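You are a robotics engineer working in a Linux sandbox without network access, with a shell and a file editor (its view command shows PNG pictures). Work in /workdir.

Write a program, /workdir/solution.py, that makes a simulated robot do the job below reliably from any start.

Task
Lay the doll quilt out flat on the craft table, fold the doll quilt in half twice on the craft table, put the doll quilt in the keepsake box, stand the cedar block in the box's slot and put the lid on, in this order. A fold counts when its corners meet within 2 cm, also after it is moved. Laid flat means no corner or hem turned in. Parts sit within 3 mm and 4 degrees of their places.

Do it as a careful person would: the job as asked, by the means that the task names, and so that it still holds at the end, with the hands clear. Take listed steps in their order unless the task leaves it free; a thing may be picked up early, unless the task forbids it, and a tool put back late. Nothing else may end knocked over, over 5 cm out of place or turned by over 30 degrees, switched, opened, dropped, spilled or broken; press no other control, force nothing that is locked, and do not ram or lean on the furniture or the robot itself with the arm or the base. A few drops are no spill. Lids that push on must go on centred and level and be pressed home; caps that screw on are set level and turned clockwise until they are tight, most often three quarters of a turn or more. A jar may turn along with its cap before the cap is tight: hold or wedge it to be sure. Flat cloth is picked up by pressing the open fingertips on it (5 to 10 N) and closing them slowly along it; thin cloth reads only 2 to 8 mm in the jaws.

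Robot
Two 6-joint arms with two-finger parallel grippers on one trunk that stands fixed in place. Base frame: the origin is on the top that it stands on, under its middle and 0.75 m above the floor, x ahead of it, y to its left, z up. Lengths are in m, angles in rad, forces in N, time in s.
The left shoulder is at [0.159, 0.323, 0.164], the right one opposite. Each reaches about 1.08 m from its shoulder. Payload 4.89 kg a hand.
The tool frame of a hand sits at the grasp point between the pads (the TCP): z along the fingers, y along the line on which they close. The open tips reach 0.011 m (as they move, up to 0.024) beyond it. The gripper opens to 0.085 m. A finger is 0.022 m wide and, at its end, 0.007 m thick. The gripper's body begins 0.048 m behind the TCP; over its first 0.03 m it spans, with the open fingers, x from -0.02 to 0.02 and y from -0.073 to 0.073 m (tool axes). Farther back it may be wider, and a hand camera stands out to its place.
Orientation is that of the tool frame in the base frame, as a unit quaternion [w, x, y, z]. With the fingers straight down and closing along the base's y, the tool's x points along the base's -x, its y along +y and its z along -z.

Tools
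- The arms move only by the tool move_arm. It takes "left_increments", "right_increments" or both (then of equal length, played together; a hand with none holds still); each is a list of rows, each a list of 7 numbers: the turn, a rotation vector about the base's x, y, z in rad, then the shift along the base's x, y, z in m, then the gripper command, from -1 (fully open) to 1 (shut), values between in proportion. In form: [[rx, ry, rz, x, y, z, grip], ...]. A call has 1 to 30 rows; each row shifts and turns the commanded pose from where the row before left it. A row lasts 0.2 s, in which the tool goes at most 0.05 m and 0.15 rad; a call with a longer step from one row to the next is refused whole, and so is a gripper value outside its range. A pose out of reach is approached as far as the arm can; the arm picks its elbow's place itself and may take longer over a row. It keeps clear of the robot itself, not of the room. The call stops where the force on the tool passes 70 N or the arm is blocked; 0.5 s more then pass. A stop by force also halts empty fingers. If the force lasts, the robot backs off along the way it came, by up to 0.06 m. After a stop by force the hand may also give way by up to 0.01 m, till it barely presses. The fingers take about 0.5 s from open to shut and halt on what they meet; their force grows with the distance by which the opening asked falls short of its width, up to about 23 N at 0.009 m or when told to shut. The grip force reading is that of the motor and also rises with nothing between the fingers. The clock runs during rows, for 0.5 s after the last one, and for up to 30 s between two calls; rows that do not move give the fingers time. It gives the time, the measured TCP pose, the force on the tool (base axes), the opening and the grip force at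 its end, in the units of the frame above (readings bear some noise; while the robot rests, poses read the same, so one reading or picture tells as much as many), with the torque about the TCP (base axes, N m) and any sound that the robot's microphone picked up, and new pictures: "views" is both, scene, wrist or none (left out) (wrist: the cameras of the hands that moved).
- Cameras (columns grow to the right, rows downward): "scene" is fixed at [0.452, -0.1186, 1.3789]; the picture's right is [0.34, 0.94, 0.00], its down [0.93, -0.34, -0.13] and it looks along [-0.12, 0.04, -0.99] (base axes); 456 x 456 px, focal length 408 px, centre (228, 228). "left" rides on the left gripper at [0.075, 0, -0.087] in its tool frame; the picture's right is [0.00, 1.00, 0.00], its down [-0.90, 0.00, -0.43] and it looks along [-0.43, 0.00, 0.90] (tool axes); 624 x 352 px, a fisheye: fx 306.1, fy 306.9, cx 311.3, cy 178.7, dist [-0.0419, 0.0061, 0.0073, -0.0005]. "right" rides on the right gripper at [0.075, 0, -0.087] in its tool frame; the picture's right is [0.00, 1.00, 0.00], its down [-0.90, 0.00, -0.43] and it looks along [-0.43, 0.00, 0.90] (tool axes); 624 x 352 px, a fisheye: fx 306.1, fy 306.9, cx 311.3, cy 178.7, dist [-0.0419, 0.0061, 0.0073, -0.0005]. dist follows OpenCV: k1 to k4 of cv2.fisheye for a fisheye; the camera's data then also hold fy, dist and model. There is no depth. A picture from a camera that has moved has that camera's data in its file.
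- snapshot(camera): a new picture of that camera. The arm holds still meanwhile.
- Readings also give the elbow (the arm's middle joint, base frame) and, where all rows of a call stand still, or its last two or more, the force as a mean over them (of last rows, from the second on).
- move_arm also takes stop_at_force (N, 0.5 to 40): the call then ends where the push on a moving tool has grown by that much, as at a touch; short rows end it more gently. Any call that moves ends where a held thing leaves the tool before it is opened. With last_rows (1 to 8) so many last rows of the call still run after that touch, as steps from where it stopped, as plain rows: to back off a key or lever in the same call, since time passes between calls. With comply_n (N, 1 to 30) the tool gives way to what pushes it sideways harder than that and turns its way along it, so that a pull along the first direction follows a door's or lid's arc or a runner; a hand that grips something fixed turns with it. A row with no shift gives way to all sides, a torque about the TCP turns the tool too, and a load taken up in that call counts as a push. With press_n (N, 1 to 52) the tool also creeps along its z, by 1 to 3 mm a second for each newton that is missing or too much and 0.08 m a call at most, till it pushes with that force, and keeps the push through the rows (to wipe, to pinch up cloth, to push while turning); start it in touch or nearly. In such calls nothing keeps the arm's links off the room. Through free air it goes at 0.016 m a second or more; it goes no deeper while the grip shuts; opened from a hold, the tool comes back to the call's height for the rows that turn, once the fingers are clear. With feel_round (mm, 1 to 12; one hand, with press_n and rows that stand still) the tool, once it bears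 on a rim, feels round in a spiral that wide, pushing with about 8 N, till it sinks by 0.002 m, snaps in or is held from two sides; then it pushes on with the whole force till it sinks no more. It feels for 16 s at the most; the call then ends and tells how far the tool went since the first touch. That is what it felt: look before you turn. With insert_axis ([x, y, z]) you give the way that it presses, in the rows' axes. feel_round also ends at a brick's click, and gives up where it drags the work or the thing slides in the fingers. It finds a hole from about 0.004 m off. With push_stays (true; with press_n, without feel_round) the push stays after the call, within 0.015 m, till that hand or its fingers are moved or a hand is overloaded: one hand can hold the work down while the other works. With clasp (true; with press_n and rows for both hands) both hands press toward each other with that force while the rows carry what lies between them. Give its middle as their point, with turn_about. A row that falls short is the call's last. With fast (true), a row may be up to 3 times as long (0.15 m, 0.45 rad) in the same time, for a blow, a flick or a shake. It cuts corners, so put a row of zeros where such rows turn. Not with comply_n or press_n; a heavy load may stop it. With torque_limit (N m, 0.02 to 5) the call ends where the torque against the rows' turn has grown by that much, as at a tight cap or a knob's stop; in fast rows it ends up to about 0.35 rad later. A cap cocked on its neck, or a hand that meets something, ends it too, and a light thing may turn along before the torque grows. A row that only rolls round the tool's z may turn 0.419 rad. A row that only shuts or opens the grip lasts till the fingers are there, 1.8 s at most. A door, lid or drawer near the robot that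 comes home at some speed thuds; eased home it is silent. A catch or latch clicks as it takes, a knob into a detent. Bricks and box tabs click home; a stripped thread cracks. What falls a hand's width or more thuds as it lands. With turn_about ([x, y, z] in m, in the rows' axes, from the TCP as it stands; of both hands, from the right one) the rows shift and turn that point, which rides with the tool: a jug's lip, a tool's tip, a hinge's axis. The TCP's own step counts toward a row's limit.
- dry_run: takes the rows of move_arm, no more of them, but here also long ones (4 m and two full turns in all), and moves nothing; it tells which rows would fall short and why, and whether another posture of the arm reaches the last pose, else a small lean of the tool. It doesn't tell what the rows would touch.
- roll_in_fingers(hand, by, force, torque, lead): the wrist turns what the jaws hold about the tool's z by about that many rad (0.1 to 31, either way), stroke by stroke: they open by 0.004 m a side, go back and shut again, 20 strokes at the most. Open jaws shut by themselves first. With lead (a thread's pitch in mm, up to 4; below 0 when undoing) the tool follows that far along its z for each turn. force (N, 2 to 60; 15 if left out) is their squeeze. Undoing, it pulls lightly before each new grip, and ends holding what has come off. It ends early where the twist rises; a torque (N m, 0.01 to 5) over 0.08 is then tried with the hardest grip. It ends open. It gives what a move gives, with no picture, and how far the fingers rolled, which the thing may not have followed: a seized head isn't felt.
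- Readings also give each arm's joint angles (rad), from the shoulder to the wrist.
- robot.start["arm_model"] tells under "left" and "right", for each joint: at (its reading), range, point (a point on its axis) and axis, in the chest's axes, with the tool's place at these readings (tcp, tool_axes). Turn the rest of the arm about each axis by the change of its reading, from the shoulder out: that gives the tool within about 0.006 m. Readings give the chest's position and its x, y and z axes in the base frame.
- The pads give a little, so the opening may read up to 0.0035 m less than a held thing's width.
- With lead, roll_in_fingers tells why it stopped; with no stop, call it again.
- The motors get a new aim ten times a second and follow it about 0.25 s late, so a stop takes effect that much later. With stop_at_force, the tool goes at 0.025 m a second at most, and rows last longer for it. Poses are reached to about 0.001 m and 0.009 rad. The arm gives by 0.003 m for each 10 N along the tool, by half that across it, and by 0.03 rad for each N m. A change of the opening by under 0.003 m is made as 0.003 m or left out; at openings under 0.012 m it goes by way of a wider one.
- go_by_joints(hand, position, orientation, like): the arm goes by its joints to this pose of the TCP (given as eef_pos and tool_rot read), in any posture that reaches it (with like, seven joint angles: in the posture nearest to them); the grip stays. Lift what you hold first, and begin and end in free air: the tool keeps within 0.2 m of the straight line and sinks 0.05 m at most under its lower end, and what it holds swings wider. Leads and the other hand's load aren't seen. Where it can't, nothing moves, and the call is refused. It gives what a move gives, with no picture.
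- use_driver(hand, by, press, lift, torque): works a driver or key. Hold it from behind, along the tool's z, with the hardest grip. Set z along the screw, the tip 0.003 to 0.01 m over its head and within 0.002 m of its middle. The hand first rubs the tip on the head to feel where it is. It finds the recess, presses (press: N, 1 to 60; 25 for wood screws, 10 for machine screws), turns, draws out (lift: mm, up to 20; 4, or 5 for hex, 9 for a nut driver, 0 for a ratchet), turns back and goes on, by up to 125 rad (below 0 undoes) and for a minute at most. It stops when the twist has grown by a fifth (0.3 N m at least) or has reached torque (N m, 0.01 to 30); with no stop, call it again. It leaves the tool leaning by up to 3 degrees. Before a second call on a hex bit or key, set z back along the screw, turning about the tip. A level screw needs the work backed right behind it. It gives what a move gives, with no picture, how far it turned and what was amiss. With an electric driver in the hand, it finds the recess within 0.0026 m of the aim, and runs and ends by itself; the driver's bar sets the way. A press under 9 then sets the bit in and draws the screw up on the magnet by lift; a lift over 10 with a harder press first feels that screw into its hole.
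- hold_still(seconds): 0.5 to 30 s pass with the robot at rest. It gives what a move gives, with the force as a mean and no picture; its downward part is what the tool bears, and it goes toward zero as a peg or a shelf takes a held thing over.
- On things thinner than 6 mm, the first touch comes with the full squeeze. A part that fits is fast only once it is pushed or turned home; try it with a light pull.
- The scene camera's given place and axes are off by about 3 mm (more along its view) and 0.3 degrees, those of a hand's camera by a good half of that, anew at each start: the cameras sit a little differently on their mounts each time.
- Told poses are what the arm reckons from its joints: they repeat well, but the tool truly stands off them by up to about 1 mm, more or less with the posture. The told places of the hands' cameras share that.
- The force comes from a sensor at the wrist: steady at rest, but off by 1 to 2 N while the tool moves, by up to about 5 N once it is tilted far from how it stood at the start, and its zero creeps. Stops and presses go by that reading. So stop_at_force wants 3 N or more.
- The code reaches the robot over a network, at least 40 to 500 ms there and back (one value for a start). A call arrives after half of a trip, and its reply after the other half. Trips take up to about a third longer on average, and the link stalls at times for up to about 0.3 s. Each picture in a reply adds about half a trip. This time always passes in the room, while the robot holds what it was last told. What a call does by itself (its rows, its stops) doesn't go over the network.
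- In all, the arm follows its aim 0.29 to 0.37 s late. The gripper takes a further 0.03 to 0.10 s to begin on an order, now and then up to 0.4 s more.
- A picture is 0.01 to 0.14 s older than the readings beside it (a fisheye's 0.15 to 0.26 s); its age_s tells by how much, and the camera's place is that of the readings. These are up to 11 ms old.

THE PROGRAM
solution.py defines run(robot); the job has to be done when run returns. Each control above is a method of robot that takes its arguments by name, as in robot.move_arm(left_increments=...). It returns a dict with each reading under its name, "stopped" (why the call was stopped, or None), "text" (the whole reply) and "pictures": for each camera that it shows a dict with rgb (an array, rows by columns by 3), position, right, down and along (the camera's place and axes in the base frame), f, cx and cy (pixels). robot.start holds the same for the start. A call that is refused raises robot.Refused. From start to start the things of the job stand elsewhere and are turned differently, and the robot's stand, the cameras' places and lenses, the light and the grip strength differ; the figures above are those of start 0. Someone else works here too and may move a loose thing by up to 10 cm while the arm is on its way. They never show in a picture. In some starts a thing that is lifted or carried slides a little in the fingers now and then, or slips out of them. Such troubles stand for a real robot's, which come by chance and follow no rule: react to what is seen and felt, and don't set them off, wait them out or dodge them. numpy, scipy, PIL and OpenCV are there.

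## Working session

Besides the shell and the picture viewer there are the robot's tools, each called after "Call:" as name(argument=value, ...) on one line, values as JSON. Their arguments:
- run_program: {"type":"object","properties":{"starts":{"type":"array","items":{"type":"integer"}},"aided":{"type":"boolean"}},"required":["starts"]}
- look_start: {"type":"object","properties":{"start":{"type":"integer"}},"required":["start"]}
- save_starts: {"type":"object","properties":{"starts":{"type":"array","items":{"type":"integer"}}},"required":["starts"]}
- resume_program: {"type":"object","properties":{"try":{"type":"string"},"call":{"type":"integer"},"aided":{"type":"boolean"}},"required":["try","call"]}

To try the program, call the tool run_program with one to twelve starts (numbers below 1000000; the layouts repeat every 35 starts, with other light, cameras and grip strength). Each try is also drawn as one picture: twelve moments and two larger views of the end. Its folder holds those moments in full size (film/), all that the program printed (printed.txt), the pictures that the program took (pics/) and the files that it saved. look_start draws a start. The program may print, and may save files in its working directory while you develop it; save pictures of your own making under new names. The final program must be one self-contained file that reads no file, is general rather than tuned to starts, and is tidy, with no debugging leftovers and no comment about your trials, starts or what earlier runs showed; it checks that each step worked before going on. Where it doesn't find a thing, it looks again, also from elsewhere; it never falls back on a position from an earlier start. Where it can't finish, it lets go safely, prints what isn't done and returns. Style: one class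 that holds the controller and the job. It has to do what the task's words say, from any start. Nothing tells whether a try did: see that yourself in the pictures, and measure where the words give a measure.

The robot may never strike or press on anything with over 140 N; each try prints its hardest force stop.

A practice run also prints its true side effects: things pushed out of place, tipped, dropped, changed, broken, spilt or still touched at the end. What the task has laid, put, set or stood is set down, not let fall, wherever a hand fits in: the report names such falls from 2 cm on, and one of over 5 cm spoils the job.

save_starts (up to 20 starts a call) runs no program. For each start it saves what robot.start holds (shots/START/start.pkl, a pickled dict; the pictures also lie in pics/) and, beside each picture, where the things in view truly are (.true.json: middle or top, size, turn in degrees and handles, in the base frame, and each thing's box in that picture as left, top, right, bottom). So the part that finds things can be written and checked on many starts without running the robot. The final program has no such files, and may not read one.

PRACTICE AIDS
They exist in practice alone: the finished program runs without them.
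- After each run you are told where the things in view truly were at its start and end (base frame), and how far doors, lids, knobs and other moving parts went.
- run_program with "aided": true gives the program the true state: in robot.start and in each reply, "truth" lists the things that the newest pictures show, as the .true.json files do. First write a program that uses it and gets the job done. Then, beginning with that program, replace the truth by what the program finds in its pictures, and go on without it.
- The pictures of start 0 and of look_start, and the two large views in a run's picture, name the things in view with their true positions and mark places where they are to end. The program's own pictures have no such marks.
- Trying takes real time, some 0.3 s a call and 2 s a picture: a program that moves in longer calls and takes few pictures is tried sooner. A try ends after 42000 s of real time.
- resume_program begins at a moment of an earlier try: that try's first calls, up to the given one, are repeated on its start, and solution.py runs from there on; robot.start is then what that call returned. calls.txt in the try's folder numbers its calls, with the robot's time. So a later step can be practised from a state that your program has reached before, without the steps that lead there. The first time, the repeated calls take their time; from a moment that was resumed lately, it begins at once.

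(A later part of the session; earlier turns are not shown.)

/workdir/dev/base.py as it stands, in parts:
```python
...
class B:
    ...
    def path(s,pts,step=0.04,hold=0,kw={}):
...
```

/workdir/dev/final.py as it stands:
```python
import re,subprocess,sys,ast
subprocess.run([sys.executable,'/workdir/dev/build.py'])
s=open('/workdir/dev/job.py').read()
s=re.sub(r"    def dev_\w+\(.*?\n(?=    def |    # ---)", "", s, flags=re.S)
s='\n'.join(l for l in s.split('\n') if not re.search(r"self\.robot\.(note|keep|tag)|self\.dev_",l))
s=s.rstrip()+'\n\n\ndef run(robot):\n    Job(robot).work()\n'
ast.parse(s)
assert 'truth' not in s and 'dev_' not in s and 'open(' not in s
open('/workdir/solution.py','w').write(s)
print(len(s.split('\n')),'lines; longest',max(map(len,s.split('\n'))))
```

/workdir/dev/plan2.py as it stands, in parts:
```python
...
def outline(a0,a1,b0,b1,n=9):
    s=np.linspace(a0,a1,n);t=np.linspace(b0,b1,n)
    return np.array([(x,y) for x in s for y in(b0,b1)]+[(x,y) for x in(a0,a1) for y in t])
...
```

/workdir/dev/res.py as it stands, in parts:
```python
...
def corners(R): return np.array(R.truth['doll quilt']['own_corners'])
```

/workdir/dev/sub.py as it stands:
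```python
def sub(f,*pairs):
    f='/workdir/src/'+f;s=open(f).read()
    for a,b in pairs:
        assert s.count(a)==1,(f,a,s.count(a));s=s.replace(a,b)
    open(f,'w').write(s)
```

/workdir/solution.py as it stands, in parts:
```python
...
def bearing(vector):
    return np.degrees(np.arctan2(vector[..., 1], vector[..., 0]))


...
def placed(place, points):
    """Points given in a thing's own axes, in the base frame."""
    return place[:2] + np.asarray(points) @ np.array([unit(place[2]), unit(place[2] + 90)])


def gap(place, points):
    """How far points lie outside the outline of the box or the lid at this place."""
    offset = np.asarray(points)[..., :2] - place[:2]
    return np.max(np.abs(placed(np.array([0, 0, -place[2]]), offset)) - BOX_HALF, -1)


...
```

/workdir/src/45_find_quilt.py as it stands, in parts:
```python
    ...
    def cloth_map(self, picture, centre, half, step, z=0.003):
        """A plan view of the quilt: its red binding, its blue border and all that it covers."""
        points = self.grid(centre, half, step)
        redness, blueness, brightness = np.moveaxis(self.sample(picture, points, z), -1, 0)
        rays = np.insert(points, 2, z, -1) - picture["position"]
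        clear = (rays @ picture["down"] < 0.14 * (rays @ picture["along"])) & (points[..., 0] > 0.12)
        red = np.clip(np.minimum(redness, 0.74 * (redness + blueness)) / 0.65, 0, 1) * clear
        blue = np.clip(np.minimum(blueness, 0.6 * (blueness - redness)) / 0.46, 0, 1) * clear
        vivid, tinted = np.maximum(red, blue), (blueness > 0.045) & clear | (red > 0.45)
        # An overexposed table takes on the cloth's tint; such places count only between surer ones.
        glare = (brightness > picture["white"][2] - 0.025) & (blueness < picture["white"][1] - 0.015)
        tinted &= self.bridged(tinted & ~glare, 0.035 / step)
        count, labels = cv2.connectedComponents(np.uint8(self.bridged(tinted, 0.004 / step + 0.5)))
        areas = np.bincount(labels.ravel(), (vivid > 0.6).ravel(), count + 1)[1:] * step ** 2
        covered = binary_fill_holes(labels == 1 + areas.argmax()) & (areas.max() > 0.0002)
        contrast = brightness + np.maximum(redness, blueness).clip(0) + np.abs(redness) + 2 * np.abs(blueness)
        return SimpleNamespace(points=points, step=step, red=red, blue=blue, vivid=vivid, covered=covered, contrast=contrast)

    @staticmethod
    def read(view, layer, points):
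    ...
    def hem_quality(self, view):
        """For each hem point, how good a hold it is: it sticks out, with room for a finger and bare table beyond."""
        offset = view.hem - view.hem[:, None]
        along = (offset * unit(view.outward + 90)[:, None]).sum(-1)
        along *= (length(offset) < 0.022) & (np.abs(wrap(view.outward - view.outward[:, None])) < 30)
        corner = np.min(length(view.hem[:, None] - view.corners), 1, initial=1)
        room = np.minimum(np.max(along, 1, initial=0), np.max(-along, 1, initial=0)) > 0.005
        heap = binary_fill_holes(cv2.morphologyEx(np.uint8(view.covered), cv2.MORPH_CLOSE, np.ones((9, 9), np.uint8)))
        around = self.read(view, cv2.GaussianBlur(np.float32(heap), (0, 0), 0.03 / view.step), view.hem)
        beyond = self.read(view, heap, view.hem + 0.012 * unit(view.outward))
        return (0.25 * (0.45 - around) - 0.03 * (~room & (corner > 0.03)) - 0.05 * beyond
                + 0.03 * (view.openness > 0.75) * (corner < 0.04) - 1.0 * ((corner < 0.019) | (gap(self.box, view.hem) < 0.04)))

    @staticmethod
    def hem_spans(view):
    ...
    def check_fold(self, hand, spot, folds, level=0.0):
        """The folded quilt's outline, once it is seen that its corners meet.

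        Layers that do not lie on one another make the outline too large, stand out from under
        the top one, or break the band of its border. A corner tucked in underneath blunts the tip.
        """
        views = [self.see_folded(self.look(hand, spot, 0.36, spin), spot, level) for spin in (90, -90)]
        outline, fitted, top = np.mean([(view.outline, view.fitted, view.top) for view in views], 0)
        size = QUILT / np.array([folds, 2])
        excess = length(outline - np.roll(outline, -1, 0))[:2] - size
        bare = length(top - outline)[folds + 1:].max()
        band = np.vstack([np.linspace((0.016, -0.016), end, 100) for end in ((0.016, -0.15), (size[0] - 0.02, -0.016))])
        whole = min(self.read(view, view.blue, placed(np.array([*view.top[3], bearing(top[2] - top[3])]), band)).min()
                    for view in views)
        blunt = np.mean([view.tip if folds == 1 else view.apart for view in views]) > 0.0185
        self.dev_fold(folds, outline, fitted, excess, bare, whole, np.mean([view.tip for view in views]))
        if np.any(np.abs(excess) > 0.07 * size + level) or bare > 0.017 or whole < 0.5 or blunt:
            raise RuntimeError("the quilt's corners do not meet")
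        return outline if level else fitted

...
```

```bash
cd /workdir && cat src/40_find_rigid.py src/60_rigid_steps.py src/70_job.py
```

```text
    # ------------------------------------------------------------------ finding box, lid and block

    def match_outline(self, picture, z, spot):
        """The rough place of the box's or the lid's outline near the spot, or None."""
        points = self.grid(spot, 0.44, 0.005)
        wood = self.wood(self.sample(picture, points, z)) * (points[..., 0] > 0.12)
        offsets = self.grid((0, 0), 0.23, 0.005)
        best, score = None, 0.4
        for yaw in range(0, 180, 5):
            beyond = gap(np.array([0, 0, yaw]), offsets)
            inner, outer = (beyond < 0) & (beyond > -0.03), (beyond > 0) & (beyond < 0.02)
            match = cv2.filter2D(wood, -1, inner / inner.sum() - outer / outer.sum(),
                                 borderType=cv2.BORDER_CONSTANT)
            match[length(points - spot[:2]) > 0.25] = 0
            if match.max() > score:
                best, score = np.array([*points.reshape(-1, 2)[match.argmax()], yaw]), match.max()
        return best

    def fit_outline(self, picture, z, place):
        """Fits the outline's four edges; gives the place and the share of the edges that agree."""
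        normals = np.repeat([(1, 0), (-1, 0), (0, 1), (0, -1)], 20, 0)
        tangents = normals[:, ::-1] * [-1, 1]
        edge = (normals + tangents * np.tile(np.linspace(-0.9, 0.9, 20), 4)[:, None]) * BOX_HALF
        model = np.column_stack([normals, (tangents * -edge).sum(1), np.ones(len(edge))])
        for reach in (0.02, 0.008):
            across = np.arange(-reach, reach, 0.0005)
            points = (edge[:, None, None] + normals[:, None, None] * across[:, None, None]
                      + tangents[:, None, None] * np.linspace(-0.005, 0.005, 7)[:, None])
            colour = self.sample(picture, placed(place, points), z).mean(2)
            profile = np.clip(colour[..., 0] + colour[..., 1], -0.05, 0.35)
            slope = cv2.GaussianBlur(-np.gradient(profile, axis=1), (13, 1), 2.5)
            found = across[slope.argmax(1)]
            fit = least_squares(lambda p: model @ p - found, np.zeros(4), loss="cauchy", f_scale=0.001)
            place = np.array([*placed(place, fit.x[:2]), place[2] + np.degrees(fit.x[2])])
        self.dev_grow = fit.x[3]
        return place, np.mean((np.abs(fit.fun) < 0.002) & (slope.max(1) > 0.005)) * (abs(fit.x[3]) < 0.006)

    def has_knob(self, picture, z, place):
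        ring = unit(np.arange(0, 360, 15))[None]
        knob, beside, around = (self.sample(picture, place[:2] + ring * radius, z + KNOB)[0]
                                for radius in (0.009, 0.026, 0.07))
        return (np.median(beside, 0) - np.median(knob, 0))[:2].sum() > 0.1 and np.mean(self.wood(around) > 0.3) > 0.7

    def toward_slot(self, picture, box):
        """The empty box's place, with the yaw chosen so that the slot lies on its +y side."""
        points = self.grid((0, SLOT_OFFSET), (0.036, 0.007), 0.001)

        def crossings(place):
            shade = np.median(self.sample(picture, placed(place, points), SLOT_Z)[..., 2], 1)
            return np.sum((shade[2:] - shade[:-2]) ** 2)

        return max(box, box + [0, 0, 180], key=crossings)

    def find(self, hand, spot, lid, z, exact=False):
        """The place of the lid or the box whose outline lies at height z, looked for about the spot.

        An exact place is the mean of two views half a turn apart, in which the errors of the
        camera's mounting cancel.
        """
        for step in ((0, 0), (0.06, -0.12), (0.06, 0.12), (0, 0)):
            aim, spin = np.asarray(spot[:2]) + step, None
            for _ in range(3):
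                picture = self.look(hand, aim, z + 0.4, spin)
                place = self.match_outline(picture, z, aim)
                if place is None:
                    break
                place, share = self.fit_outline(picture, z, place)
                if share > 0.6 and length(place[:2] - aim) < 0.07 and self.has_knob(picture, z, place) == lid:
                    if len(spot) > 2:
                        place[2] = spot[2] + wrap(place[2] - spot[2], 180)
                    elif not lid:
                        place = self.toward_slot(picture, place)
                    if not exact:
                        return place
                    views = [self.fit_outline(self.look(hand, place, z + 0.36, place[2] + turn), z, place)
                             for turn in (0, 180)]
                    if min(share for _, share in views) > 0.6:
                        return np.mean([place for place, _ in views], 0)
                aim, spin = place[:2], self.spin_for(hand, place, place[2], 180)
        raise RuntimeError("the %s was not found" % ("lid" if lid else "box"))

    def find_box(self, exact=False):
        self.box = self.find("right", self.box, False, RIM_Z, exact)

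    def find_lid(self, exact=False):
        self.lid = self.find("left", self.lid, True, LID_Z, exact)

    def find_knob(self, hand, spot):
        """The top of the lid's knob, which also tells where a lid is that does not lie flat."""
        pictures = [self.look(hand, spot[:2] + 0.07 * unit(turn), 0.38) for turn in (0, 120, 240)]
        points, levels = self.grid(spot, 0.22, 0.002), np.arange(0.04, 0.115, 0.004)
        radius = length(self.grid((0, 0), 0.04, 0.002))
        knob, around = radius < 0.013, (radius > 0.018) & (radius < 0.04)
        match = np.array([np.min([cv2.filter2D(self.sample(picture, points, z)[..., :2].sum(-1), -1,
                                               around / around.sum() - knob / knob.sum())
                                  for picture in pictures], 0) for z in levels])
        if match.max() < 0.1:
            raise RuntimeError("the lid's knob was not found")
        level, row, column = np.unravel_index(match.argmax(), match.shape)
        return np.array([*points[row, column], levels[level]])

    def block_pixels(self, picture, spot, within):
        """The pixels of the cedar-coloured patch of the block's size nearest to the spot, or None."""
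        scale = length(picture["position"] - [*spot[:2], 0.03]) / picture["f"]
        red, blue, bright = np.moveaxis(picture["colour"], -1, 0)
        glare = np.clip((picture["rgb"][..., 0] - 235.0) / 15, 0, 1)
        cedar = (np.minimum(red - 0.04, red + blue / 2) > 0.11 - 0.11 * glare) & (blue < 0.08)
        # Against the box or the lid, the block shows only by being lighter than the wood around it.
        wood = np.zeros(red.shape, np.float32)
        for place, z in ((self.lid, 0), (self.lid, LID_Z), (self.box, 0), (self.box, RIM_Z)):
            points = placed(place, self.grid((0, 0), BOX_HALF + 0.003, 0.002)).reshape(-1, 2)
            pixels = self.project(picture, np.insert(points, 2, z, 1)).astype(np.int32)
            cv2.polylines(wood, pixels[:, None, None].repeat(2, 1), False, 1, 5)
        wood *= (red > -0.02) & (blue < 0.08)
        glow = np.maximum(red + 0.6 * bright - 0.3 * blue, -0.2)
        usual = cv2.GaussianBlur(np.dstack([glow * wood, wood]), (0, 0), 0.035 / scale)
        cedar &= (wood == 0) | (glow > usual[..., 0] / (usual[..., 1] + 1e-6) + 0.13)
        count, labels, stats, middles = cv2.connectedComponentsWithStats(cv2.erode(np.uint8(cedar), np.ones((4, 4))))
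        area = stats[:, cv2.CC_STAT_AREA] * scale ** 2
        off = length(middles - self.project(picture, np.array([*spot[:2], 0.03]))) * scale
        fitting = [i for i in range(1, count) if 0.0002 < area[i] < 0.005 and off[i] < within]
        if not fitting:
            return None
        # The patch is grown through glare and shade up to the next edge.
        away = cv2.distanceTransform(np.uint8(labels != min(fitting, key=off.__getitem__)), cv2.DIST_L2, 3)
        unsure = (away < 4) | (away * scale < 0.035) & ((glare > 0.3) & (red + blue > -0.12) | (wood > 0))
        seeds = np.where(away == 0, 1, np.where(unsure, 0, 2)).astype(np.int32)
        return np.argwhere(cv2.watershed(np.ascontiguousarray(picture["rgb"]), seeds) == 1)[:, ::-1]

    def fit_block(self, views, spot):
        """The block's middle and axes (length, thickness, height) that match its outline in all views."""
        corners = BLOCK / 2 * np.array([(i, j, k) for i in (-1, 1) for j in (-1, 1) for k in (-1, 1)])
        directions = unit(np.arange(0, 360, 15)).T
        extents = [(pixels @ directions).max(0) for _, pixels in views]
        ground = 0.012 if max(gap(self.box, spot) < 0, gap(self.lid, spot) < 0) else 0.0

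        def middle(p):
            rise = np.hypot(Rotation.from_rotvec(p[2:5]).as_matrix()[2], 0.05)
            return np.array([*p[:2] * 0.1, ground + rise @ BLOCK / 2])

        def misfit(p):
            points = middle(p) + Rotation.from_rotvec(p[2:5]).apply(corners)
            return np.concatenate([((self.project(picture, points) + p[6:]) @ directions).max(0) + p[5] - extent
                                   for (picture, _), extent in zip(views, extents)])

        guesses = [Rotation.from_euler("ZXY", [yaw, *tip], degrees=True).as_rotvec()
                   for yaw in range(0, 180, 45) for tip in ((0, 0), (90, 0), (0, 90))]
        fit = min((least_squares(misfit, [*spot * 10, *guess, 0, 0, 0], loss="soft_l1", max_nfev=40)
                   for guess in guesses), key=lambda fit: fit.cost)
        fit = least_squares(misfit, fit.x, loss="cauchy", max_nfev=40)
        self.dev_fit = np.median(np.abs(fit.fun)), *fit.x[5:]
        if np.median(np.abs(fit.fun)) > 2 or abs(fit.x[5]) > 6:
            return None
        return middle(fit.x), Rotation.from_rotvec(fit.x[2:5]).as_matrix()

    def measure_block(self, hand, spot):
        """The block's middle and axes from views round the spot, or None."""
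        views = []
        for turn in (-135, -45, 45, 135):
            self.travel({hand: [*spot, 0.19, self.heading(hand, spot) + turn, 0, 0]}, jaw=OPEN)
            picture = self.snap(hand)
            pixels = self.block_pixels(picture, spot, 0.04)
            if pixels is not None:
                views.append((picture, pixels))
        return self.fit_block(views, spot) if len(views) > 1 else None

    def find_block(self):
        """The hand that reaches the block, and the block's middle and axes."""
        for hand, place in (("left", (0.6, 0.38)), ("right", HANDOVER), ("right", self.box[:2]),
                            ("left", (0.5, 0.25)), ("right", (0.3, -0.15))):
            picture = self.look(hand, place, 0.42)
            pixels = self.block_pixels(picture, place, 0.25)
            if pixels is not None:
                points = self.grid(place, 0.35, 0.003).reshape(-1, 2)
                off = length(self.project(picture, np.insert(points, 2, 0.025, 1)) - pixels.mean(0))
                spot = points[off.argmin()]
                nearer = "left" if spot[1] > HANDOVER[1] + 0.05 else "right"
                if nearer != hand:
                    self.park(hand)
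                hand = nearer
                block = self.measure_block(hand, spot)
                if block is not None:
                    return hand, block
            self.park(hand)
        raise RuntimeError("the cedar block was not found")

    def block_is_slotted(self):
        """Whether a light face of the block's size hides the slot, which is dark when empty."""
        self.find_box()
        picture = self.look("right", placed(self.box, (0, SLOT_OFFSET)), 0.3)
        top, *beside = (np.median(self.sample(picture, placed(self.box, self.grid(
            (x, SLOT_OFFSET), (0.018, 0.004), 0.002)), FLOOR_Z + BLOCK[2]) @ [1, 0, 1]) for x in (0, -0.055, 0.055))
        self.robot.note("slotted", top - np.mean(beside), top, np.array(beside))
        return top > np.mean(beside) + 0.13
    # ------------------------------------------------------------------ box, lid and block

    def slide_box(self, goal):
        """Takes the box by a long wall and slides it to the goal."""
        for _ in range(5):
            self.find_box()
            turn = wrap(goal[2] - self.box[2], 180)
            if length(goal[:2] - self.box[:2]) < 0.015 and abs(turn) < 5:
                return
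            outward = self.box[2] + (180 if abs(wrap(self.box[2] + turn / 2)) > 90 else 0)
            spin = self.spin_for("right", self.box, outward + 90 + turn / 2, 180) - turn / 2
            path = [[*(self.box[:2] + (goal[:2] - self.box[:2]) * min(1, 2 * t)
                       + unit(outward + turn * t) * (BOX_HALF[0] - 0.004)), RIM_Z - 0.004, spin + turn * t, 0, 0]
                    for t in np.linspace(0, 1, 9)]
            self.travel({"right": np.add(path[0], [0, 0, 0.04, 0, 0, 0])}, jaw=0.035)
            if not self.touch("right", 0.04, force=8):
                self.grip(["right"], 0)
                if 0.004 < self.opening("right") < 0.014:
                    self.try_move({"right": path[1:]}, speed=0.06)
                    self.box = np.array([*goal[:2], self.box[2] + turn])
                self.grip(["right"], 0.035)
            self.move({"right": self.shifted("right", z=0.08)})
        raise RuntimeError("the box could not be slid to its place")

    def put_box_aside(self):
        self.slide_box(BOX_ASIDE)
        self.park("right")

    def make_room(self):
        """Moves the box, and the lid if need be, off the part of the table on which the quilt is spread."""
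        self.put_box_aside()
        self.robot.tag = 'lid'
        self.find_lid()
        if placed(self.lid, BOX_HALF * [(1, 1), (1, -1), (-1, 1), (-1, -1)])[:, 1].min() < WORK[1] + 0.225:
            turn = wrap(-self.lid[2], 90)
            self.take_knob("left", [*self.lid[:2], LID_Z + KNOB], self.heading("left", self.lid))
            self.lay_lid("left", LID_ASIDE, turn, 0.1)
            self.find_lid()

    def set_down(self, hand, depth, width):
        """Lowers what the hand holds till it is borne, lets go and draws back."""
        if not self.touch(hand, depth):
            raise RuntimeError("nothing bore what was being set down")
        self.release(hand, width)

    def release(self, hand, width):
        self.grip([hand], width)
        self.move({hand: self.shifted(hand, *attitude(*self.pose(hand)[3:])[:, 2] * -0.07)}, speed=0.1)

    def take_block(self, hand, middle, axes):
        """Grips the block, and gives the lean at which it then stands upright."""
        axes = axes * np.copysign(1, axes[2])
        top = axes[2].argmax()
        across = 1 if top == 0 else 0
        spin = self.spin_for(hand, middle, bearing(axes[:, across]) + 90, 180)
        lean = unit(bearing(axes[:, top])) * np.degrees(np.arccos(min(axes[2, top], 1)))
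        lean *= length(lean) > 9 and gap(self.box, middle) > 0
        if top != 2:
            middle, lean = middle - 0.003 * axes[:, top], lean - 20 * unit(spin)
        pose = self.tip_at(middle[:2], middle[2], spin, lean, BLOCK[across])
        above = pose - [*attitude(*pose[3:])[:, 2] * 0.035, 0, 0, 0]
        self.travel({hand: above}, height=0.13, jaw=BLOCK[across] + 0.018)
        self.try_move({hand: pose}, stop_at_force=5)
        if self.pose(hand)[2] > pose[2] + 0.008:
            raise RuntimeError("the fingers met something over the block")
        self.grip([hand], 0)
        if abs(self.opening(hand) - BLOCK[across]) > 0.004:
            raise RuntimeError("the cedar block is not in the fingers")
        return 0 if top == 2 else 70

    def stand_block(self, hand, lean, height):
        """Stands the held block upright where both hands reach it."""
        width = self.opening(hand)
        spin = 18 * SIDE[hand]
        goal = self.tip_at(HANDOVER, BLOCK[2] / 2 + 0.014, spin, lean * unit(spin), width)
        self.travel({hand: goal}, height=height, speed=0.12)
        self.set_down(hand, 0.03, width + 0.02)

    def put_block(self):
        """Stands the cedar block in the box's slot."""
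        if self.block_is_slotted():
            return
        self.park("right")
        hand, block = self.find_block()
        self.robot.note('block', block[0], block[1][2], np.round(self.dev_fit, 1))
        if hand == "left" or abs(block[1][2, 2]) < 0.98 or gap(self.box, block[0]) < 0.05:
            self.stand_block(hand, self.take_block(hand, *block), 0.095 if hand == "left" else 0.125)
            self.park(hand)
            block = self.measure_block("right", HANDOVER)
            if block is None or abs(block[1][2, 2]) < 0.98:
                raise RuntimeError("the cedar block does not stand where it was set down")
        self.find_box(exact=True)
        self.take_block("right", *block)
        z = self.pose("right")[2] + FLOOR_Z
        slot = placed(self.box, (0, SLOT_OFFSET))
        spin = self.spin_for("right", slot, self.box[2] + 90, 180)
        self.travel({"right": [*slot, z + 0.065, spin, 0, 0]}, height=z + 0.075, speed=0.1, wait=2)
        borne = self.touch("right", 0.07)
        self.robot.note('touch', self.pose("right")[2] - z)
        if 0.008 < self.pose("right")[2] - z < 0.03:
            self.play({"right": [(self.pose("right"), 0)] * 3}, press_n=8, feel_round=5)
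            self.robot.note('felt', self.pose("right")[2] - z)
        if self.pose("right")[2] - z > 0.008 or not borne:
            self.stand_block("right", 0, 0.125)
            raise RuntimeError("the cedar block did not go into the slot")
        self.release("right", BLOCK[0] + 0.012)
        if not self.block_is_slotted():
            raise RuntimeError("the cedar block is not in the slot")

    def take_knob(self, hand, top, spin):
        """Takes the lid by its knob, whose top is at this point."""
        self.travel({hand: [*top[:2], top[2] + 0.035, spin, 0, 0]}, jaw=0.05)
        self.touch(hand, 0.039, force=8)
        if self.pose(hand)[2] > top[2] + 0.013:
            raise RuntimeError("the fingers met something over the lid")
        self.grip([hand], 0)
        if not 0.02 < self.opening(hand) < 0.04:
            raise RuntimeError("the lid's knob is not in the fingers")

    def carry_lid(self, hand, goal, height):
        try:
            self.travel({hand: goal}, height=height, speed=0.1, wait=2)
        finally:
            self.lid = self.pose(hand)[:2]

    def lay_lid(self, hand, point, turn, height):
        """Carries the held lid to this point of the table, turning it on the way, and lays it down."""
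        self.carry_lid(hand, [*point[:2], LID_Z + KNOB + 0.02, self.pose(hand)[3] + turn, 0, 0], height)
        self.set_down(hand, 0.035, 0.05)
        self.park(hand)

    def free_lid(self):
        """Lays a lid that has come to rest against the box, or askew on it, flat on the table."""
        hand = "left" if self.lid[1] > 0.1 else "right"
        top = self.find_knob(hand, self.lid)
        self.take_knob(hand, top, self.spin_for(hand, top, bearing(self.box[:2] - top[:2]) + 90, 180))
        self.lay_lid(hand, (0.36, max(0.28, self.box[1] + 0.42)), 0, 0.17)

    def seat_lid(self, z, spin):
        """Dips one corner of the held lid into the box, pushes it against both walls and levels it."""
        first, second = (np.array([*unit(spin + turn), 0, 0, 0, 0]) for turn in (45, 135))
        over = np.array([*self.box[:2], z + 0.024, spin, *2 * unit(spin + 90)])
        self.carry_lid("left", over - 0.003 * (first + second), z + 0.035)
        self.touch("left", 0.022)
        pose = self.pose("left")
        self.try_move({"left": [pose + 0.009 * first, pose + 0.009 * (first + second)]}, speed=0.008, wait=2)
        pose = self.pose("left") - 0.002 * (first + second)
        self.try_move({"left": [*pose[:2], pose[2] - 0.009, spin, 0, 0]}, speed=0.008, wait=2)
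        self.try_move({"left": self.shifted("left", z=0.002)}, wait=2)
        self.release("left", 0.05)

    def put_lid(self):
        """Sets the lid on the box."""
        try:
            self.find_lid(exact=True)
        except RuntimeError:
            self.park("left")
            self.free_lid()
            self.find_lid(exact=True)
        self.park("left")
        self.find_box(exact=True)
        self.park("right")
        rest, turn = self.lid, wrap(self.box[2] - self.lid[2], 180)
        middle = self.heading("left", (self.lid + self.box) / 2) - turn / 2
        spin = middle + wrap(self.lid[2] + 45 - middle, 90)
        self.take_knob("left", [*self.lid[:2], LID_Z + KNOB], spin)
        self.seat_lid(self.pose("left")[2] + LID_RISE, spin + turn)
        self.grip(["left"], 0)
        self.touch("left", 0.06, force=8)
        top = self.pose("left")[:3] - [0, 0, self.overhang(0)]
        self.robot.note("knob", top * 1000, self.wrench("left")[0])
        self.move({"left": self.shifted("left", z=0.03)})
        rise = top[2] - (LID_Z + LID_RISE + KNOB)
        if rise > 0.002:
            self.take_knob("left", top, spin + turn)
            self.lay_lid("left", rest, -turn, top[2] + 0.025)
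        if not -0.005 < rise <= 0.002:
            raise RuntimeError("the lid is not home on the box")
    # ------------------------------------------------------------------ the job

    def let_go(self):
        """Sets down whatever the hands hold and draws them back."""
        laden = [hand for hand in HANDS if self.has_cloth(hand, 0.016)]
        if laden and self.pose(laden[0])[2] > 0.07:
            over = np.clip(WORK - np.mean([self.pose(hand)[:2] for hand in laden], 0), (-0.3, -0.1), 0.1)
            self.try_move({hand: self.shifted(hand, *over, 0.06 - self.pose(hand)[2]) for hand in laden}, speed=0.12)
        for hand in HANDS:
            if self.jaw[hand] == 0 and self.opening(hand) > 0.016:
                self.touch(hand, self.pose(hand)[2])
        for hand in HANDS:
            self.grip([hand], min(OPEN, self.opening(hand) + 0.02))
        for hand in HANDS:
            self.try_move({hand: self.shifted(hand, z=np.clip(0.15 - self.pose(hand)[2], 0, 0.07))}, speed=0.1)
        for hand in HANDS:
            pose, base = self.pose(hand), ARM_BASE * [1, SIDE[hand]]
            nearer = base + unit(bearing(pose[:2] - base)) * np.clip(length(pose[:2] - base) - 0.06, 0.3, 0.8)
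            self.try_move({hand: [*nearer, max(pose[2], 0.16), pose[3], 0, 0]}, speed=0.1)
        self.park(*HANDS)

    def look_round(self):
        """Notes where the box belongs, as near to where it stands as the left hand reaches, and where the table ends."""
        self.park(*HANDS)
        self.find_box()
        offset = ARM_BASE - self.box[:2]
        self.home = self.box + [*unit(bearing(offset)) * max(length(offset) - 0.875, 0), 0]
        self.edge = self.feel_edge()
        self.park("left")

    def pack_quilt(self):
        """Lays the quilt flat, folds it twice and puts it in the box."""
        self.robot.tag = 'room'
        folded, self.folded = self.folded, False
        if not folded:
            self.make_room()
        field = self.flatten(folded)
        self.folded = True
        self.robot.tag = 'field'
        self.fold_once(field)
        self.park("right")
        self.robot.tag = 'half'
        self.fold_twice(self.check_fold("left", FOLDED, 1))
        self.park("left")
        self.robot.tag = 'box'
        self.put_box_aside()
        self.robot.tag = 'quarter'
        self.box_quilt(self.check_fold("left", FOLDED - [QUILT / 4, 0], 2))
        self.park("left")
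        self.robot.tag = 'boxed'
        outline = self.check_fold("right", self.box[:2], 2, FLOOR_Z)
        toward_slot = (outline - self.box[:2]) @ unit(self.box[2] + 90)
        if gap(self.box, outline).max() > 0.02 or toward_slot.max() > SLOT_OFFSET - 0.012:
            raise RuntimeError("the quilt does not lie inside the box and clear of the slot")
        self.robot.tag = 'block'

    def close_box(self):
        """Slides the box back to where it stood and puts the lid on."""
        self.robot.tag = 'lid'
        self.slide_box(self.home)
        self.park("right")
        self.put_lid()
        self.park("left")

    def succeeds(self, step):
        try:
            step()
            return True
        except (RuntimeError, self.robot.Refused) as error:
            print("Failed:", error)
            self.robot.note('FAILED', self.robot.n, self.state['clock'], error)
            return False

    def persist(self, step, tries):
        """Tries a step till its checks pass, and tells whether they did."""
        for _ in range(tries):
            if self.succeeds(step):
                return True
            self.succeeds(self.let_go)
        return False

    def work(self):
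        steps = [(self.look_round, 3, "finding the box and the table's edge"),
                 (self.pack_quilt, 6, "laying the quilt flat, folding it twice and putting it in the box"),
                 (self.put_block, 10, "standing the cedar block in the slot"),
                 (self.close_box, 10, "putting the lid on")]
        for done, (step, tries, _) in enumerate(steps):
            if not self.persist(step, tries):
                print("Not done:", "; ".join(name for _, _, name in steps[done:]))
                return
        print("Done.")
```

```bash
cd /workdir && cat > /tmp/e1.py <<'EOF'
import sys; sys.path.insert(0,'/workdir/dev')
from sub import sub
sub('45_find_quilt.py',
("""        Layers that do not lie on one another make the outline too large, stand out from under
        the top one, or break the band of its border. A corner tucked in underneath blunts the tip.
""","""        Layers that do not lie on one another make the outline too large, stand out from under the top one,
        break the band of its border or spread the loose corners. A corner tucked in underneath blunts the tip.
"""),
("        blunt = np.mean([view.tip if folds == 1 else view.apart for view in views]) > 0.0185\n",
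 "        spread = np.mean([view.tip if folds == 1 else view.apart for view in views])\n"),
("or whole < 0.5 or blunt:","or whole < 0.5 or spread > 0.0185:"))
EOF
python /tmp/e1.py; python dev/final.py; awk 'length>125{print FILENAME": "FNR": "length}' solution.py; diff solution.py solution_v3.py; python -m pyflakes solution.py
```

```text
1344 lines; longest 128
solution.py: 587: 128
solution.py: 708: 127
619,620c619
<         slant = wrap(bearing(offset) - 90)
<         swing = np.abs(slant)
---
>         swing = np.abs(wrap(bearing(offset) - 90))
625,626c624
<             bonus = 0.0018 * swing * turn - (np.abs(wrap(view.outward - view.outward[:, None])) > 45)
<             merits = {-1: spans + bonus + (0.04 if turn else 0.12), 1: spans.T + bonus}
---
>             merits[-1] = spans + 0.1 + 0.0015 * swing * turn - (np.abs(wrap(view.outward - view.outward[:, None])) > 45)
631,632d628
<             twist = np.maximum(np.abs(self.spin_for("left", view.hem, spins["left"])[:, None] + 90 - slant),
<                                np.abs(self.spin_for("right", view.hem, spins["right"]) - 90 - slant))
634c630
<                      - (swing > 105) - (twist > 135) - (length(offset) < 0.15))
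---
>                      - (swing > 105) - (length(offset) < 0.15))
707,713c703,704
<         # The loose corners make a staircase; its steps stand out most in a fan of directions.
<         cloth = placed(np.array([0, 0, -bearing(inward[3])]), view.points[view.covered & (view.vivid > 0.5)] - view.outline[3])
<         cloth = cloth[np.abs(cloth[:, 1]) < cloth[:, 0] + 0.003]
<         steps = [cloth[np.argmin(cloth @ unit(turn))] for turn in np.linspace(-30, 30, 5)]
<         steps = np.vstack([placed(np.array([*view.outline[3], bearing(inward[3])]), steps), view.top[3]])
<         view.apart = length(steps[:, None] - steps).max()
<         view.tip = np.ptp(cloth[cloth[:, 0] < cloth[:, 0].min() + 0.003, 1])
---
>         depth, across = placed(np.array([0, 0, -bearing(inward[3])]), view.points[view.covered & (view.vivid > 0.5)]).T
>         view.tip = np.ptp(across[depth < depth.min() + 0.003])
722,723c713,714
<         Layers that do not lie on one another make the outline too large, stand out from under the top one,
<         break the band of its border or spread the loose corners. A corner tucked in underneath blunts the tip.
---
>         Layers that do not lie on one another make the outline too large, stand out from under
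>         the top one, or break the band of its border. A corner tucked in underneath blunts the tip.
733,734c724,725
<         spread = np.mean([view.tip if folds == 1 else view.apart for view in views])
<         if np.any(np.abs(excess) > 0.07 * size + level) or bare > 0.017 or whole < 0.5 or spread > 0.0185:
---
>         blunt = folds == 1 and np.mean([view.tip for view in views]) > 0.018
>         if np.any(np.abs(excess) > 0.07 * size + level) or bare > 0.017 or whole < 0.5 or blunt:
python3.13: No module named pyflakes
```

```bash
cd /workdir && cat > /tmp/e2.py <<'EOF'
import sys; sys.path.insert(0,'/workdir/dev')
from sub import sub
sub('45_find_quilt.py',
("""        cloth = placed(np.array([0, 0, -bearing(inward[3])]), view.points[view.covered & (view.vivid > 0.5)] - view.outline[3])
""","""        cloth = view.points[view.covered & (view.vivid > 0.5)] - view.outline[3]
        cloth = placed(np.array([0, 0, -bearing(inward[3])]), cloth)
"""),
("""        return SimpleNamespace(points=points, step=step, red=red, blue=blue, vivid=vivid, covered=covered, contrast=contrast)
""","""        return SimpleNamespace(points=points, step=step, red=red, blue=blue, vivid=vivid, covered=covered,
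                               contrast=contrast)
"""),
("""                + 0.03 * (view.openness > 0.75) * (corner < 0.04) - 1.0 * ((corner < 0.019) | (gap(self.box, view.hem) < 0.04)))
""","""                + 0.03 * (view.openness > 0.75) * (corner < 0.04)
                - 1.0 * ((corner < 0.019) | (gap(self.box, view.hem) < 0.04)))
"""))
EOF
python /tmp/e2.py; python dev/final.py; cp solution.py solution_v4.py; python -c "import solution"
```

```text
1347 lines; longest 123
```

Call:
run_program(starts=[149,150,151,152,153,154,155,156,157,158,159,160])

```text
start 149: the program ran to its end; ended at 925 s after 407 calls; force stops 0; side effects: none; picture: runs/133_start149/film.png
truly, at the start (base frame, m): doll quilt middle [0.437, 0.103, 0.024], its own corners [[0.453, 0.07, 0.001], [0.539, 0.186, 0.025], [0.407, 0.212, 0.001], [0.372, -0.002, 0.001]], 24% lying open; craft table top [0.29, 0.1, 0.0], turned 90.0 degrees; keepsake box top [0.463, -0.271, 0.006], turned 171.0 degrees; keepsake box middle [0.46, -0.289, 0.032], turned 171.0 degrees; cedar block middle [0.608, 0.388, 0.03], turned -30.0 degrees; keepsake box lid middle [0.389, 0.469, 0.022], turned 164.0 degrees; cedar block board middle [0.61, 0.419, 0.004], turned 96.0 degrees
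truly, at the end (base frame, m): doll quilt middle [0.46, -0.265, 0.01], its own corners [[0.383, -0.166, 0.008], [0.387, -0.166, 0.007], [0.383, -0.167, 0.017], [0.379, -0.171, 0.009]], 26% lying open; craft table top [0.29, 0.1, 0.0], turned 90.0 degrees; keepsake box top [0.466, -0.271, 0.006], turned 173.0 degrees; keepsake box middle [0.464, -0.29, 0.032], turned 173.0 degrees; cedar block middle [0.449, -0.411, 0.028], turned 173.0 degrees; keepsake box lid middle [0.463, -0.289, 0.079], turned 173.0 degrees; cedar block board middle [0.61, 0.419, 0.004], turned 96.0 degrees
Done.

start 150: the program ran to its end; ended at 1362 s after 564 calls; force stops 0; side effects: none; picture: runs/133_start150/film.png
truly, at the start (base frame, m): doll quilt middle [0.353, 0.1, 0.023], its own corners [[0.377, 0.071, 0.001], [0.442, 0.181, 0.033], [0.361, 0.223, 0.001], [0.324, 0.015, 0.003]], 26% lying open; craft table top [0.29, 0.1, 0.0], turned 90.0 degrees; keepsake box top [0.469, -0.134, 0.006], turned 168.0 degrees; keepsake box middle [0.465, -0.153, 0.032], turned 168.0 degrees; cedar block middle [0.619, 0.358, 0.028], turned -51.0 degrees; keepsake box lid middle [0.372, 0.475, 0.022], turned -163.0 degrees; cedar block board middle [0.625, 0.421, 0.004], turned 95.0 degrees
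truly, at the end (base frame, m): doll quilt middle [0.474, -0.139, 0.01], its own corners [[0.405, -0.032, 0.009], [0.412, -0.039, 0.007], [0.412, -0.03, 0.015], [0.403, -0.035, 0.017]], 27% lying open; craft table top [0.29, 0.1, 0.0], turned 90.0 degrees; keepsake box top [0.475, -0.144, 0.006], turned 169.0 degrees; keepsake box middle [0.472, -0.162, 0.032], turned 169.0 degrees; cedar block middle [0.45, -0.283, 0.028], turned 169.0 degrees; keepsake box lid middle [0.471, -0.162, 0.079], turned 169.0 degrees; cedar block board middle [0.625, 0.421, 0.004], turned 95.0 degrees
Failed: stopped in row 13 (right hand): the held thing left the tool; the commanded pose is now the measured one
Failed: the cedar block is not in the fingers
Failed: stopped in row 20 (left hand): the held thing left the tool; the commanded pose is now the measured one
Done.

start 151: the program ran to its end; ended at 1831 s after 775 calls; force stops 1, the hardest at 82 N; side effects: none; picture: runs/133_start151/film.png
truly, at the start (base frame, m): doll quilt middle [0.461, 0.02, 0.023], its own corners [[0.481, 0.0, 0.001], [0.55, 0.115, 0.004], [0.436, 0.123, 0.001], [0.381, -0.094, 0.002]], 25% lying open; craft table top [0.34, 0.05, 0.0], turned 90.0 degrees; keepsake box top [0.554, -0.329, 0.006], turned 118.0 degrees; keepsake box middle [0.537, -0.338, 0.032], turned 118.0 degrees; cedar block middle [0.694, 0.373, 0.027], turned -124.0 degrees; keepsake box lid middle [0.402, 0.415, 0.022], turned -115.0 degrees; cedar block board middle [0.663, 0.314, 0.004], turned 79.0 degrees
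truly, at the end (base frame, m): doll quilt middle [0.543, -0.307, 0.01], its own corners [[0.578, -0.185, 0.02], [0.572, -0.187, 0.007], [0.582, -0.189, 0.007], [0.586, -0.194, 0.007]], 26% lying open; craft table top [0.34, 0.05, 0.0], turned 90.0 degrees; keepsake box top [0.538, -0.308, 0.006], turned 120.0 degrees; keepsake box middle [0.522, -0.317, 0.032], turned 120.0 degrees; keepsake box lid middle [0.521, -0.318, 0.079], turned -60.0 degrees; cedar block board middle [0.663, 0.314, 0.004], turned 79.0 degrees
Failed: the quilt's corners do not meet
Failed: stopped in row 13 (right hand): the held thing left the tool; the commanded pose is now the measured one
Failed: stopped in row 30 (left hand): the held thing left the tool; the commanded pose is now the measured one
Failed: stopped in row 5 (left hand): the held thing left the tool; the commanded pose is now the measured one
Done.

start 152: the program ran to its end; ended at 1132 s after 471 calls; force stops 0; side effects: none; picture: runs/133_start152/film.png
truly, at the start (base frame, m): doll quilt middle [0.435, 0.06, 0.021], its own corners [[0.458, 0.025, 0.001], [0.531, 0.151, 0.024], [0.404, 0.134, 0.001], [0.362, -0.059, 0.005]], 28% lying open; craft table top [0.34, 0.05, 0.0], turned 90.0 degrees; keepsake box top [0.481, -0.278, 0.006], turned -8.0 degrees; keepsake box middle [0.484, -0.259, 0.032], turned -8.0 degrees; cedar block middle [0.712, 0.378, 0.022], turned -70.0 degrees; keepsake box lid middle [0.441, 0.442, 0.022], turned 97.0 degrees
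truly, at the end (base frame, m): craft table top [0.34, 0.05, 0.0], turned 90.0 degrees; keepsake box middle [0.482, -0.26, 0.032], turned -7.0 degrees; keepsake box lid middle [0.481, -0.26, 0.079], turned 173.0 degrees; cedar block board middle [0.673, 0.324, 0.004], turned 101.0 degrees
Failed: the cedar block is not in the slot
Done.

start 153: the program ran to its end; ended at 2234 s after 966 calls; force stops 0; side effects: none; picture: runs/133_start153/film.png
truly, at the start (base frame, m): doll quilt middle [0.363, 0.107, 0.02], its own corners [[0.38, 0.079, 0.001], [0.453, 0.16, 0.001], [0.383, 0.196, 0.001], [0.276, -0.023, 0.002]], 27% lying open; craft table top [0.29, 0.1, 0.0], turned 90.0 degrees; keepsake box top [0.466, -0.269, 0.006], turned -75.0 degrees; keepsake box middle [0.485, -0.264, 0.032], turned -75.0 degrees; cedar block middle [0.657, 0.418, 0.027], turned 13.0 degrees; keepsake box lid middle [0.357, 0.497, 0.022], turned -114.0 degrees
truly, at the end (base frame, m): doll quilt middle [0.479, -0.255, 0.01], its own corners [[0.548, -0.147, 0.01], [0.544, -0.148, 0.009], [0.55, -0.149, 0.008], [0.547, -0.155, 0.007]], 26% lying open; craft table top [0.29, 0.1, 0.0], turned 90.0 degrees; keepsake box top [0.467, -0.26, 0.006], turned -73.0 degrees; keepsake box middle [0.485, -0.255, 0.032], turned -73.0 degrees; keepsake box lid middle [0.485, -0.254, 0.079], turned -73.0 degrees; cedar block board middle [0.609, 0.405, 0.004], turned 80.0 degrees
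Failed: the quilt's corners do not meet
Spreading the quilt again: the hem is not where it was seen
Failed: the quilt's corners do not meet
Done.

start 154: the program ran to its end; ended at 1168 s after 440 calls; force stops 0; side effects: none; picture: runs/133_start154/film.png
truly, at the start (base frame, m): doll quilt middle [0.41, 0.129, 0.024], its own corners [[0.433, 0.095, 0.001], [0.501, 0.218, 0.008], [0.331, 0.155, 0.037], [0.399, 0.037, 0.006]], 23% lying open; craft table top [0.29, 0.1, 0.0], turned 90.0 degrees; keepsake box top [0.468, -0.248, 0.006], turned -109.0 degrees; keepsake box middle [0.486, -0.254, 0.032], turned -109.0 degrees; cedar block middle [0.635, 0.409, 0.03], turned 121.0 degrees; keepsake box lid middle [0.374, 0.469, 0.022], turned 97.0 degrees; cedar block board middle [0.619, 0.435, 0.004], turned 84.0 degrees
truly, at the end (base frame, m): craft table top [0.29, 0.1, 0.0], turned 90.0 degrees; keepsake box middle [0.487, -0.253, 0.032], turned -110.0 degrees; keepsake box lid middle [0.487, -0.252, 0.079], turned 70.0 degrees; cedar block board middle [0.619, 0.435, 0.004], turned 84.0 degrees
Done.

start 155: the program ran to its end; ended at 781 s after 320 calls; force stops 0; side effects: none; picture: runs/133_start155/film.png
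truly, at the start (base frame, m): doll quilt middle [0.486, 0.09, 0.02], its own corners [[0.495, 0.06, 0.001], [0.589, 0.127, 0.004], [0.492, 0.188, 0.001], [0.41, -0.005, 0.001]], 28% lying open; craft table top [0.29, 0.1, 0.0], turned 90.0 degrees; keepsake box top [0.511, -0.152, 0.006], turned -173.0 degrees; keepsake box middle [0.513, -0.17, 0.032], turned -173.0 degrees; cedar block middle [0.638, 0.375, 0.03], turned -25.0 degrees; keepsake box lid middle [0.362, 0.477, 0.022], turned 92.0 degrees
truly, at the end (base frame, m): craft table top [0.29, 0.1, 0.0], turned 90.0 degrees; keepsake box middle [0.515, -0.17, 0.032], turned -173.0 degrees; keepsake box lid middle [0.514, -0.17, 0.079], turned 7.0 degrees; cedar block board middle [0.61, 0.369, 0.004], turned 84.0 degrees
Failed: the lid's knob is not in the fingers
Done.

start 156: the program ran to its end; ended at 932 s after 353 calls; force stops 0; side effects: none; picture: runs/133_start156/film.png
truly, at the start (base frame, m): doll quilt middle [0.436, 0.098, 0.021], its own corners [[0.458, 0.078, 0.001], [0.523, 0.206, 0.018], [0.443, 0.186, 0.001], [0.346, -0.017, 0.001]], 27% lying open; craft table top [0.29, 0.1, 0.0], turned 90.0 degrees; keepsake box top [0.505, -0.235, 0.006], turned 10.0 degrees; keepsake box middle [0.501, -0.217, 0.032], turned 10.0 degrees; cedar block middle [0.633, 0.353, 0.03], turned 120.0 degrees; keepsake box lid middle [0.372, 0.477, 0.022], turned 105.0 degrees; cedar block board middle [0.608, 0.365, 0.004], turned 84.0 degrees
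truly, at the end (base frame, m): craft table top [0.29, 0.1, 0.0], turned 90.0 degrees; keepsake box middle [0.494, -0.216, 0.032], turned 9.0 degrees; keepsake box lid middle [0.494, -0.216, 0.079], turned -171.0 degrees; cedar block board middle [0.608, 0.365, 0.004], turned 84.0 degrees
Failed: stopped in row 5 (left hand): the held thing left the tool; the commanded pose is now the measured one
Done.

start 157: the program ran to its end; ended at 978 s after 431 calls; force stops 0; side effects: none; picture: runs/133_start157/film.png
truly, at the start (base frame, m): doll quilt middle [0.532, 0.055, 0.024], its own corners [[0.547, 0.022, 0.001], [0.646, 0.106, 0.013], [0.524, 0.131, 0.001], [0.455, -0.023, 0.003]], 23% lying open; craft table top [0.34, 0.05, 0.0], turned 90.0 degrees; keepsake box top [0.546, -0.224, 0.006], turned 79.0 degrees; keepsake box middle [0.528, -0.221, 0.032], turned 79.0 degrees; cedar block middle [0.676, 0.375, 0.03], turned -19.0 degrees; keepsake box lid middle [0.377, 0.409, 0.022], turned 126.0 degrees
truly, at the end (base frame, m): craft table top [0.34, 0.05, 0.0], turned 90.0 degrees; keepsake box middle [0.53, -0.216, 0.032], turned 77.0 degrees; keepsake box lid middle [0.53, -0.216, 0.079], turned 77.0 degrees; cedar block board middle [0.662, 0.349, 0.004], turned 64.0 degrees
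Done.

start 158: the program ran to its end; ended at 846 s after 361 calls; force stops 0; side effects: none; picture: runs/133_start158/film.png
truly, at the start (base frame, m): doll quilt middle [0.381, 0.133, 0.024], its own corners [[0.406, 0.109, 0.001], [0.476, 0.23, 0.021], [0.389, 0.249, 0.001], [0.331, 0.07, 0.001]], 29% lying open; craft table top [0.29, 0.1, 0.0], turned 90.0 degrees; keepsake box top [0.44, -0.258, 0.006], turned -13.0 degrees; keepsake box middle [0.445, -0.24, 0.032], turned -13.0 degrees; cedar block middle [0.656, 0.367, 0.022], turned 111.0 degrees; keepsake box lid middle [0.376, 0.465, 0.022], turned -83.0 degrees
truly, at the end (base frame, m): craft table top [0.29, 0.1, 0.0], turned 90.0 degrees; keepsake box middle [0.436, -0.237, 0.032], turned -12.0 degrees; keepsake box lid middle [0.436, -0.238, 0.079], turned -12.0 degrees; cedar block board middle [0.615, 0.457, 0.004], turned 62.0 degrees
Done.

start 159: the program ran to its end; ended at 1206 s after 501 calls; force stops 0; side effects: none; picture: runs/133_start159/film.png
truly, at the start (base frame, m): doll quilt middle [0.447, 0.012, 0.02], its own corners [[0.46, -0.017, 0.001], [0.529, 0.107, 0.016], [0.442, 0.121, 0.001], [0.358, -0.118, 0.002]], 27% lying open; craft table top [0.34, 0.05, 0.0], turned 90.0 degrees; keepsake box top [0.511, -0.262, 0.006], turned 19.0 degrees; keepsake box middle [0.505, -0.244, 0.032], turned 19.0 degrees; cedar block middle [0.734, 0.349, 0.009], turned -127.0 degrees; keepsake box lid middle [0.435, 0.432, 0.022], turned -98.0 degrees; cedar block board middle [0.671, 0.324, 0.004], turned 105.0 degrees
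truly, at the end (base frame, m): craft table top [0.34, 0.05, 0.0], turned 90.0 degrees; keepsake box middle [0.51, -0.239, 0.032], turned 18.0 degrees; keepsake box lid middle [0.51, -0.239, 0.079], turned -162.0 degrees; cedar block board middle [0.671, 0.324, 0.004], turned 105.0 degrees
Done.

start 160: the program ran to its end; ended at 2733 s after 1155 calls; force stops 2, the hardest at 82 N; side effects: none; picture: runs/133_start160/film.png
truly, at the start (base frame, m): doll quilt middle [0.347, 0.113, 0.019], its own corners [[0.367, 0.079, 0.001], [0.445, 0.156, 0.001], [0.338, 0.2, 0.001], [0.242, 0.004, 0.004]], 32% lying open; craft table top [0.29, 0.1, 0.0], turned 90.0 degrees; keepsake box top [0.473, -0.226, 0.006], turned -21.0 degrees; keepsake box middle [0.48, -0.209, 0.032], turned -21.0 degrees; cedar block middle [0.63, 0.367, 0.028], turned 113.0 degrees; keepsake box lid middle [0.353, 0.488, 0.022], turned -139.0 degrees
truly, at the end (base frame, m): doll quilt middle [0.482, -0.226, 0.01], its own corners [[0.438, -0.107, 0.015], [0.436, -0.117, 0.007], [0.432, -0.111, 0.008], [0.429, -0.112, 0.009]], 26% lying open; craft table top [0.29, 0.1, 0.0], turned 90.0 degrees; keepsake box middle [0.481, -0.21, 0.032], turned -20.0 degrees; keepsake box lid middle [0.481, -0.21, 0.079], turned 160.0 degrees; cedar block board middle [0.629, 0.427, 0.004], turned 93.0 degrees
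Failed: the quilt's corners do not meet
Failed: the quilt's corners do not meet
Done.
```

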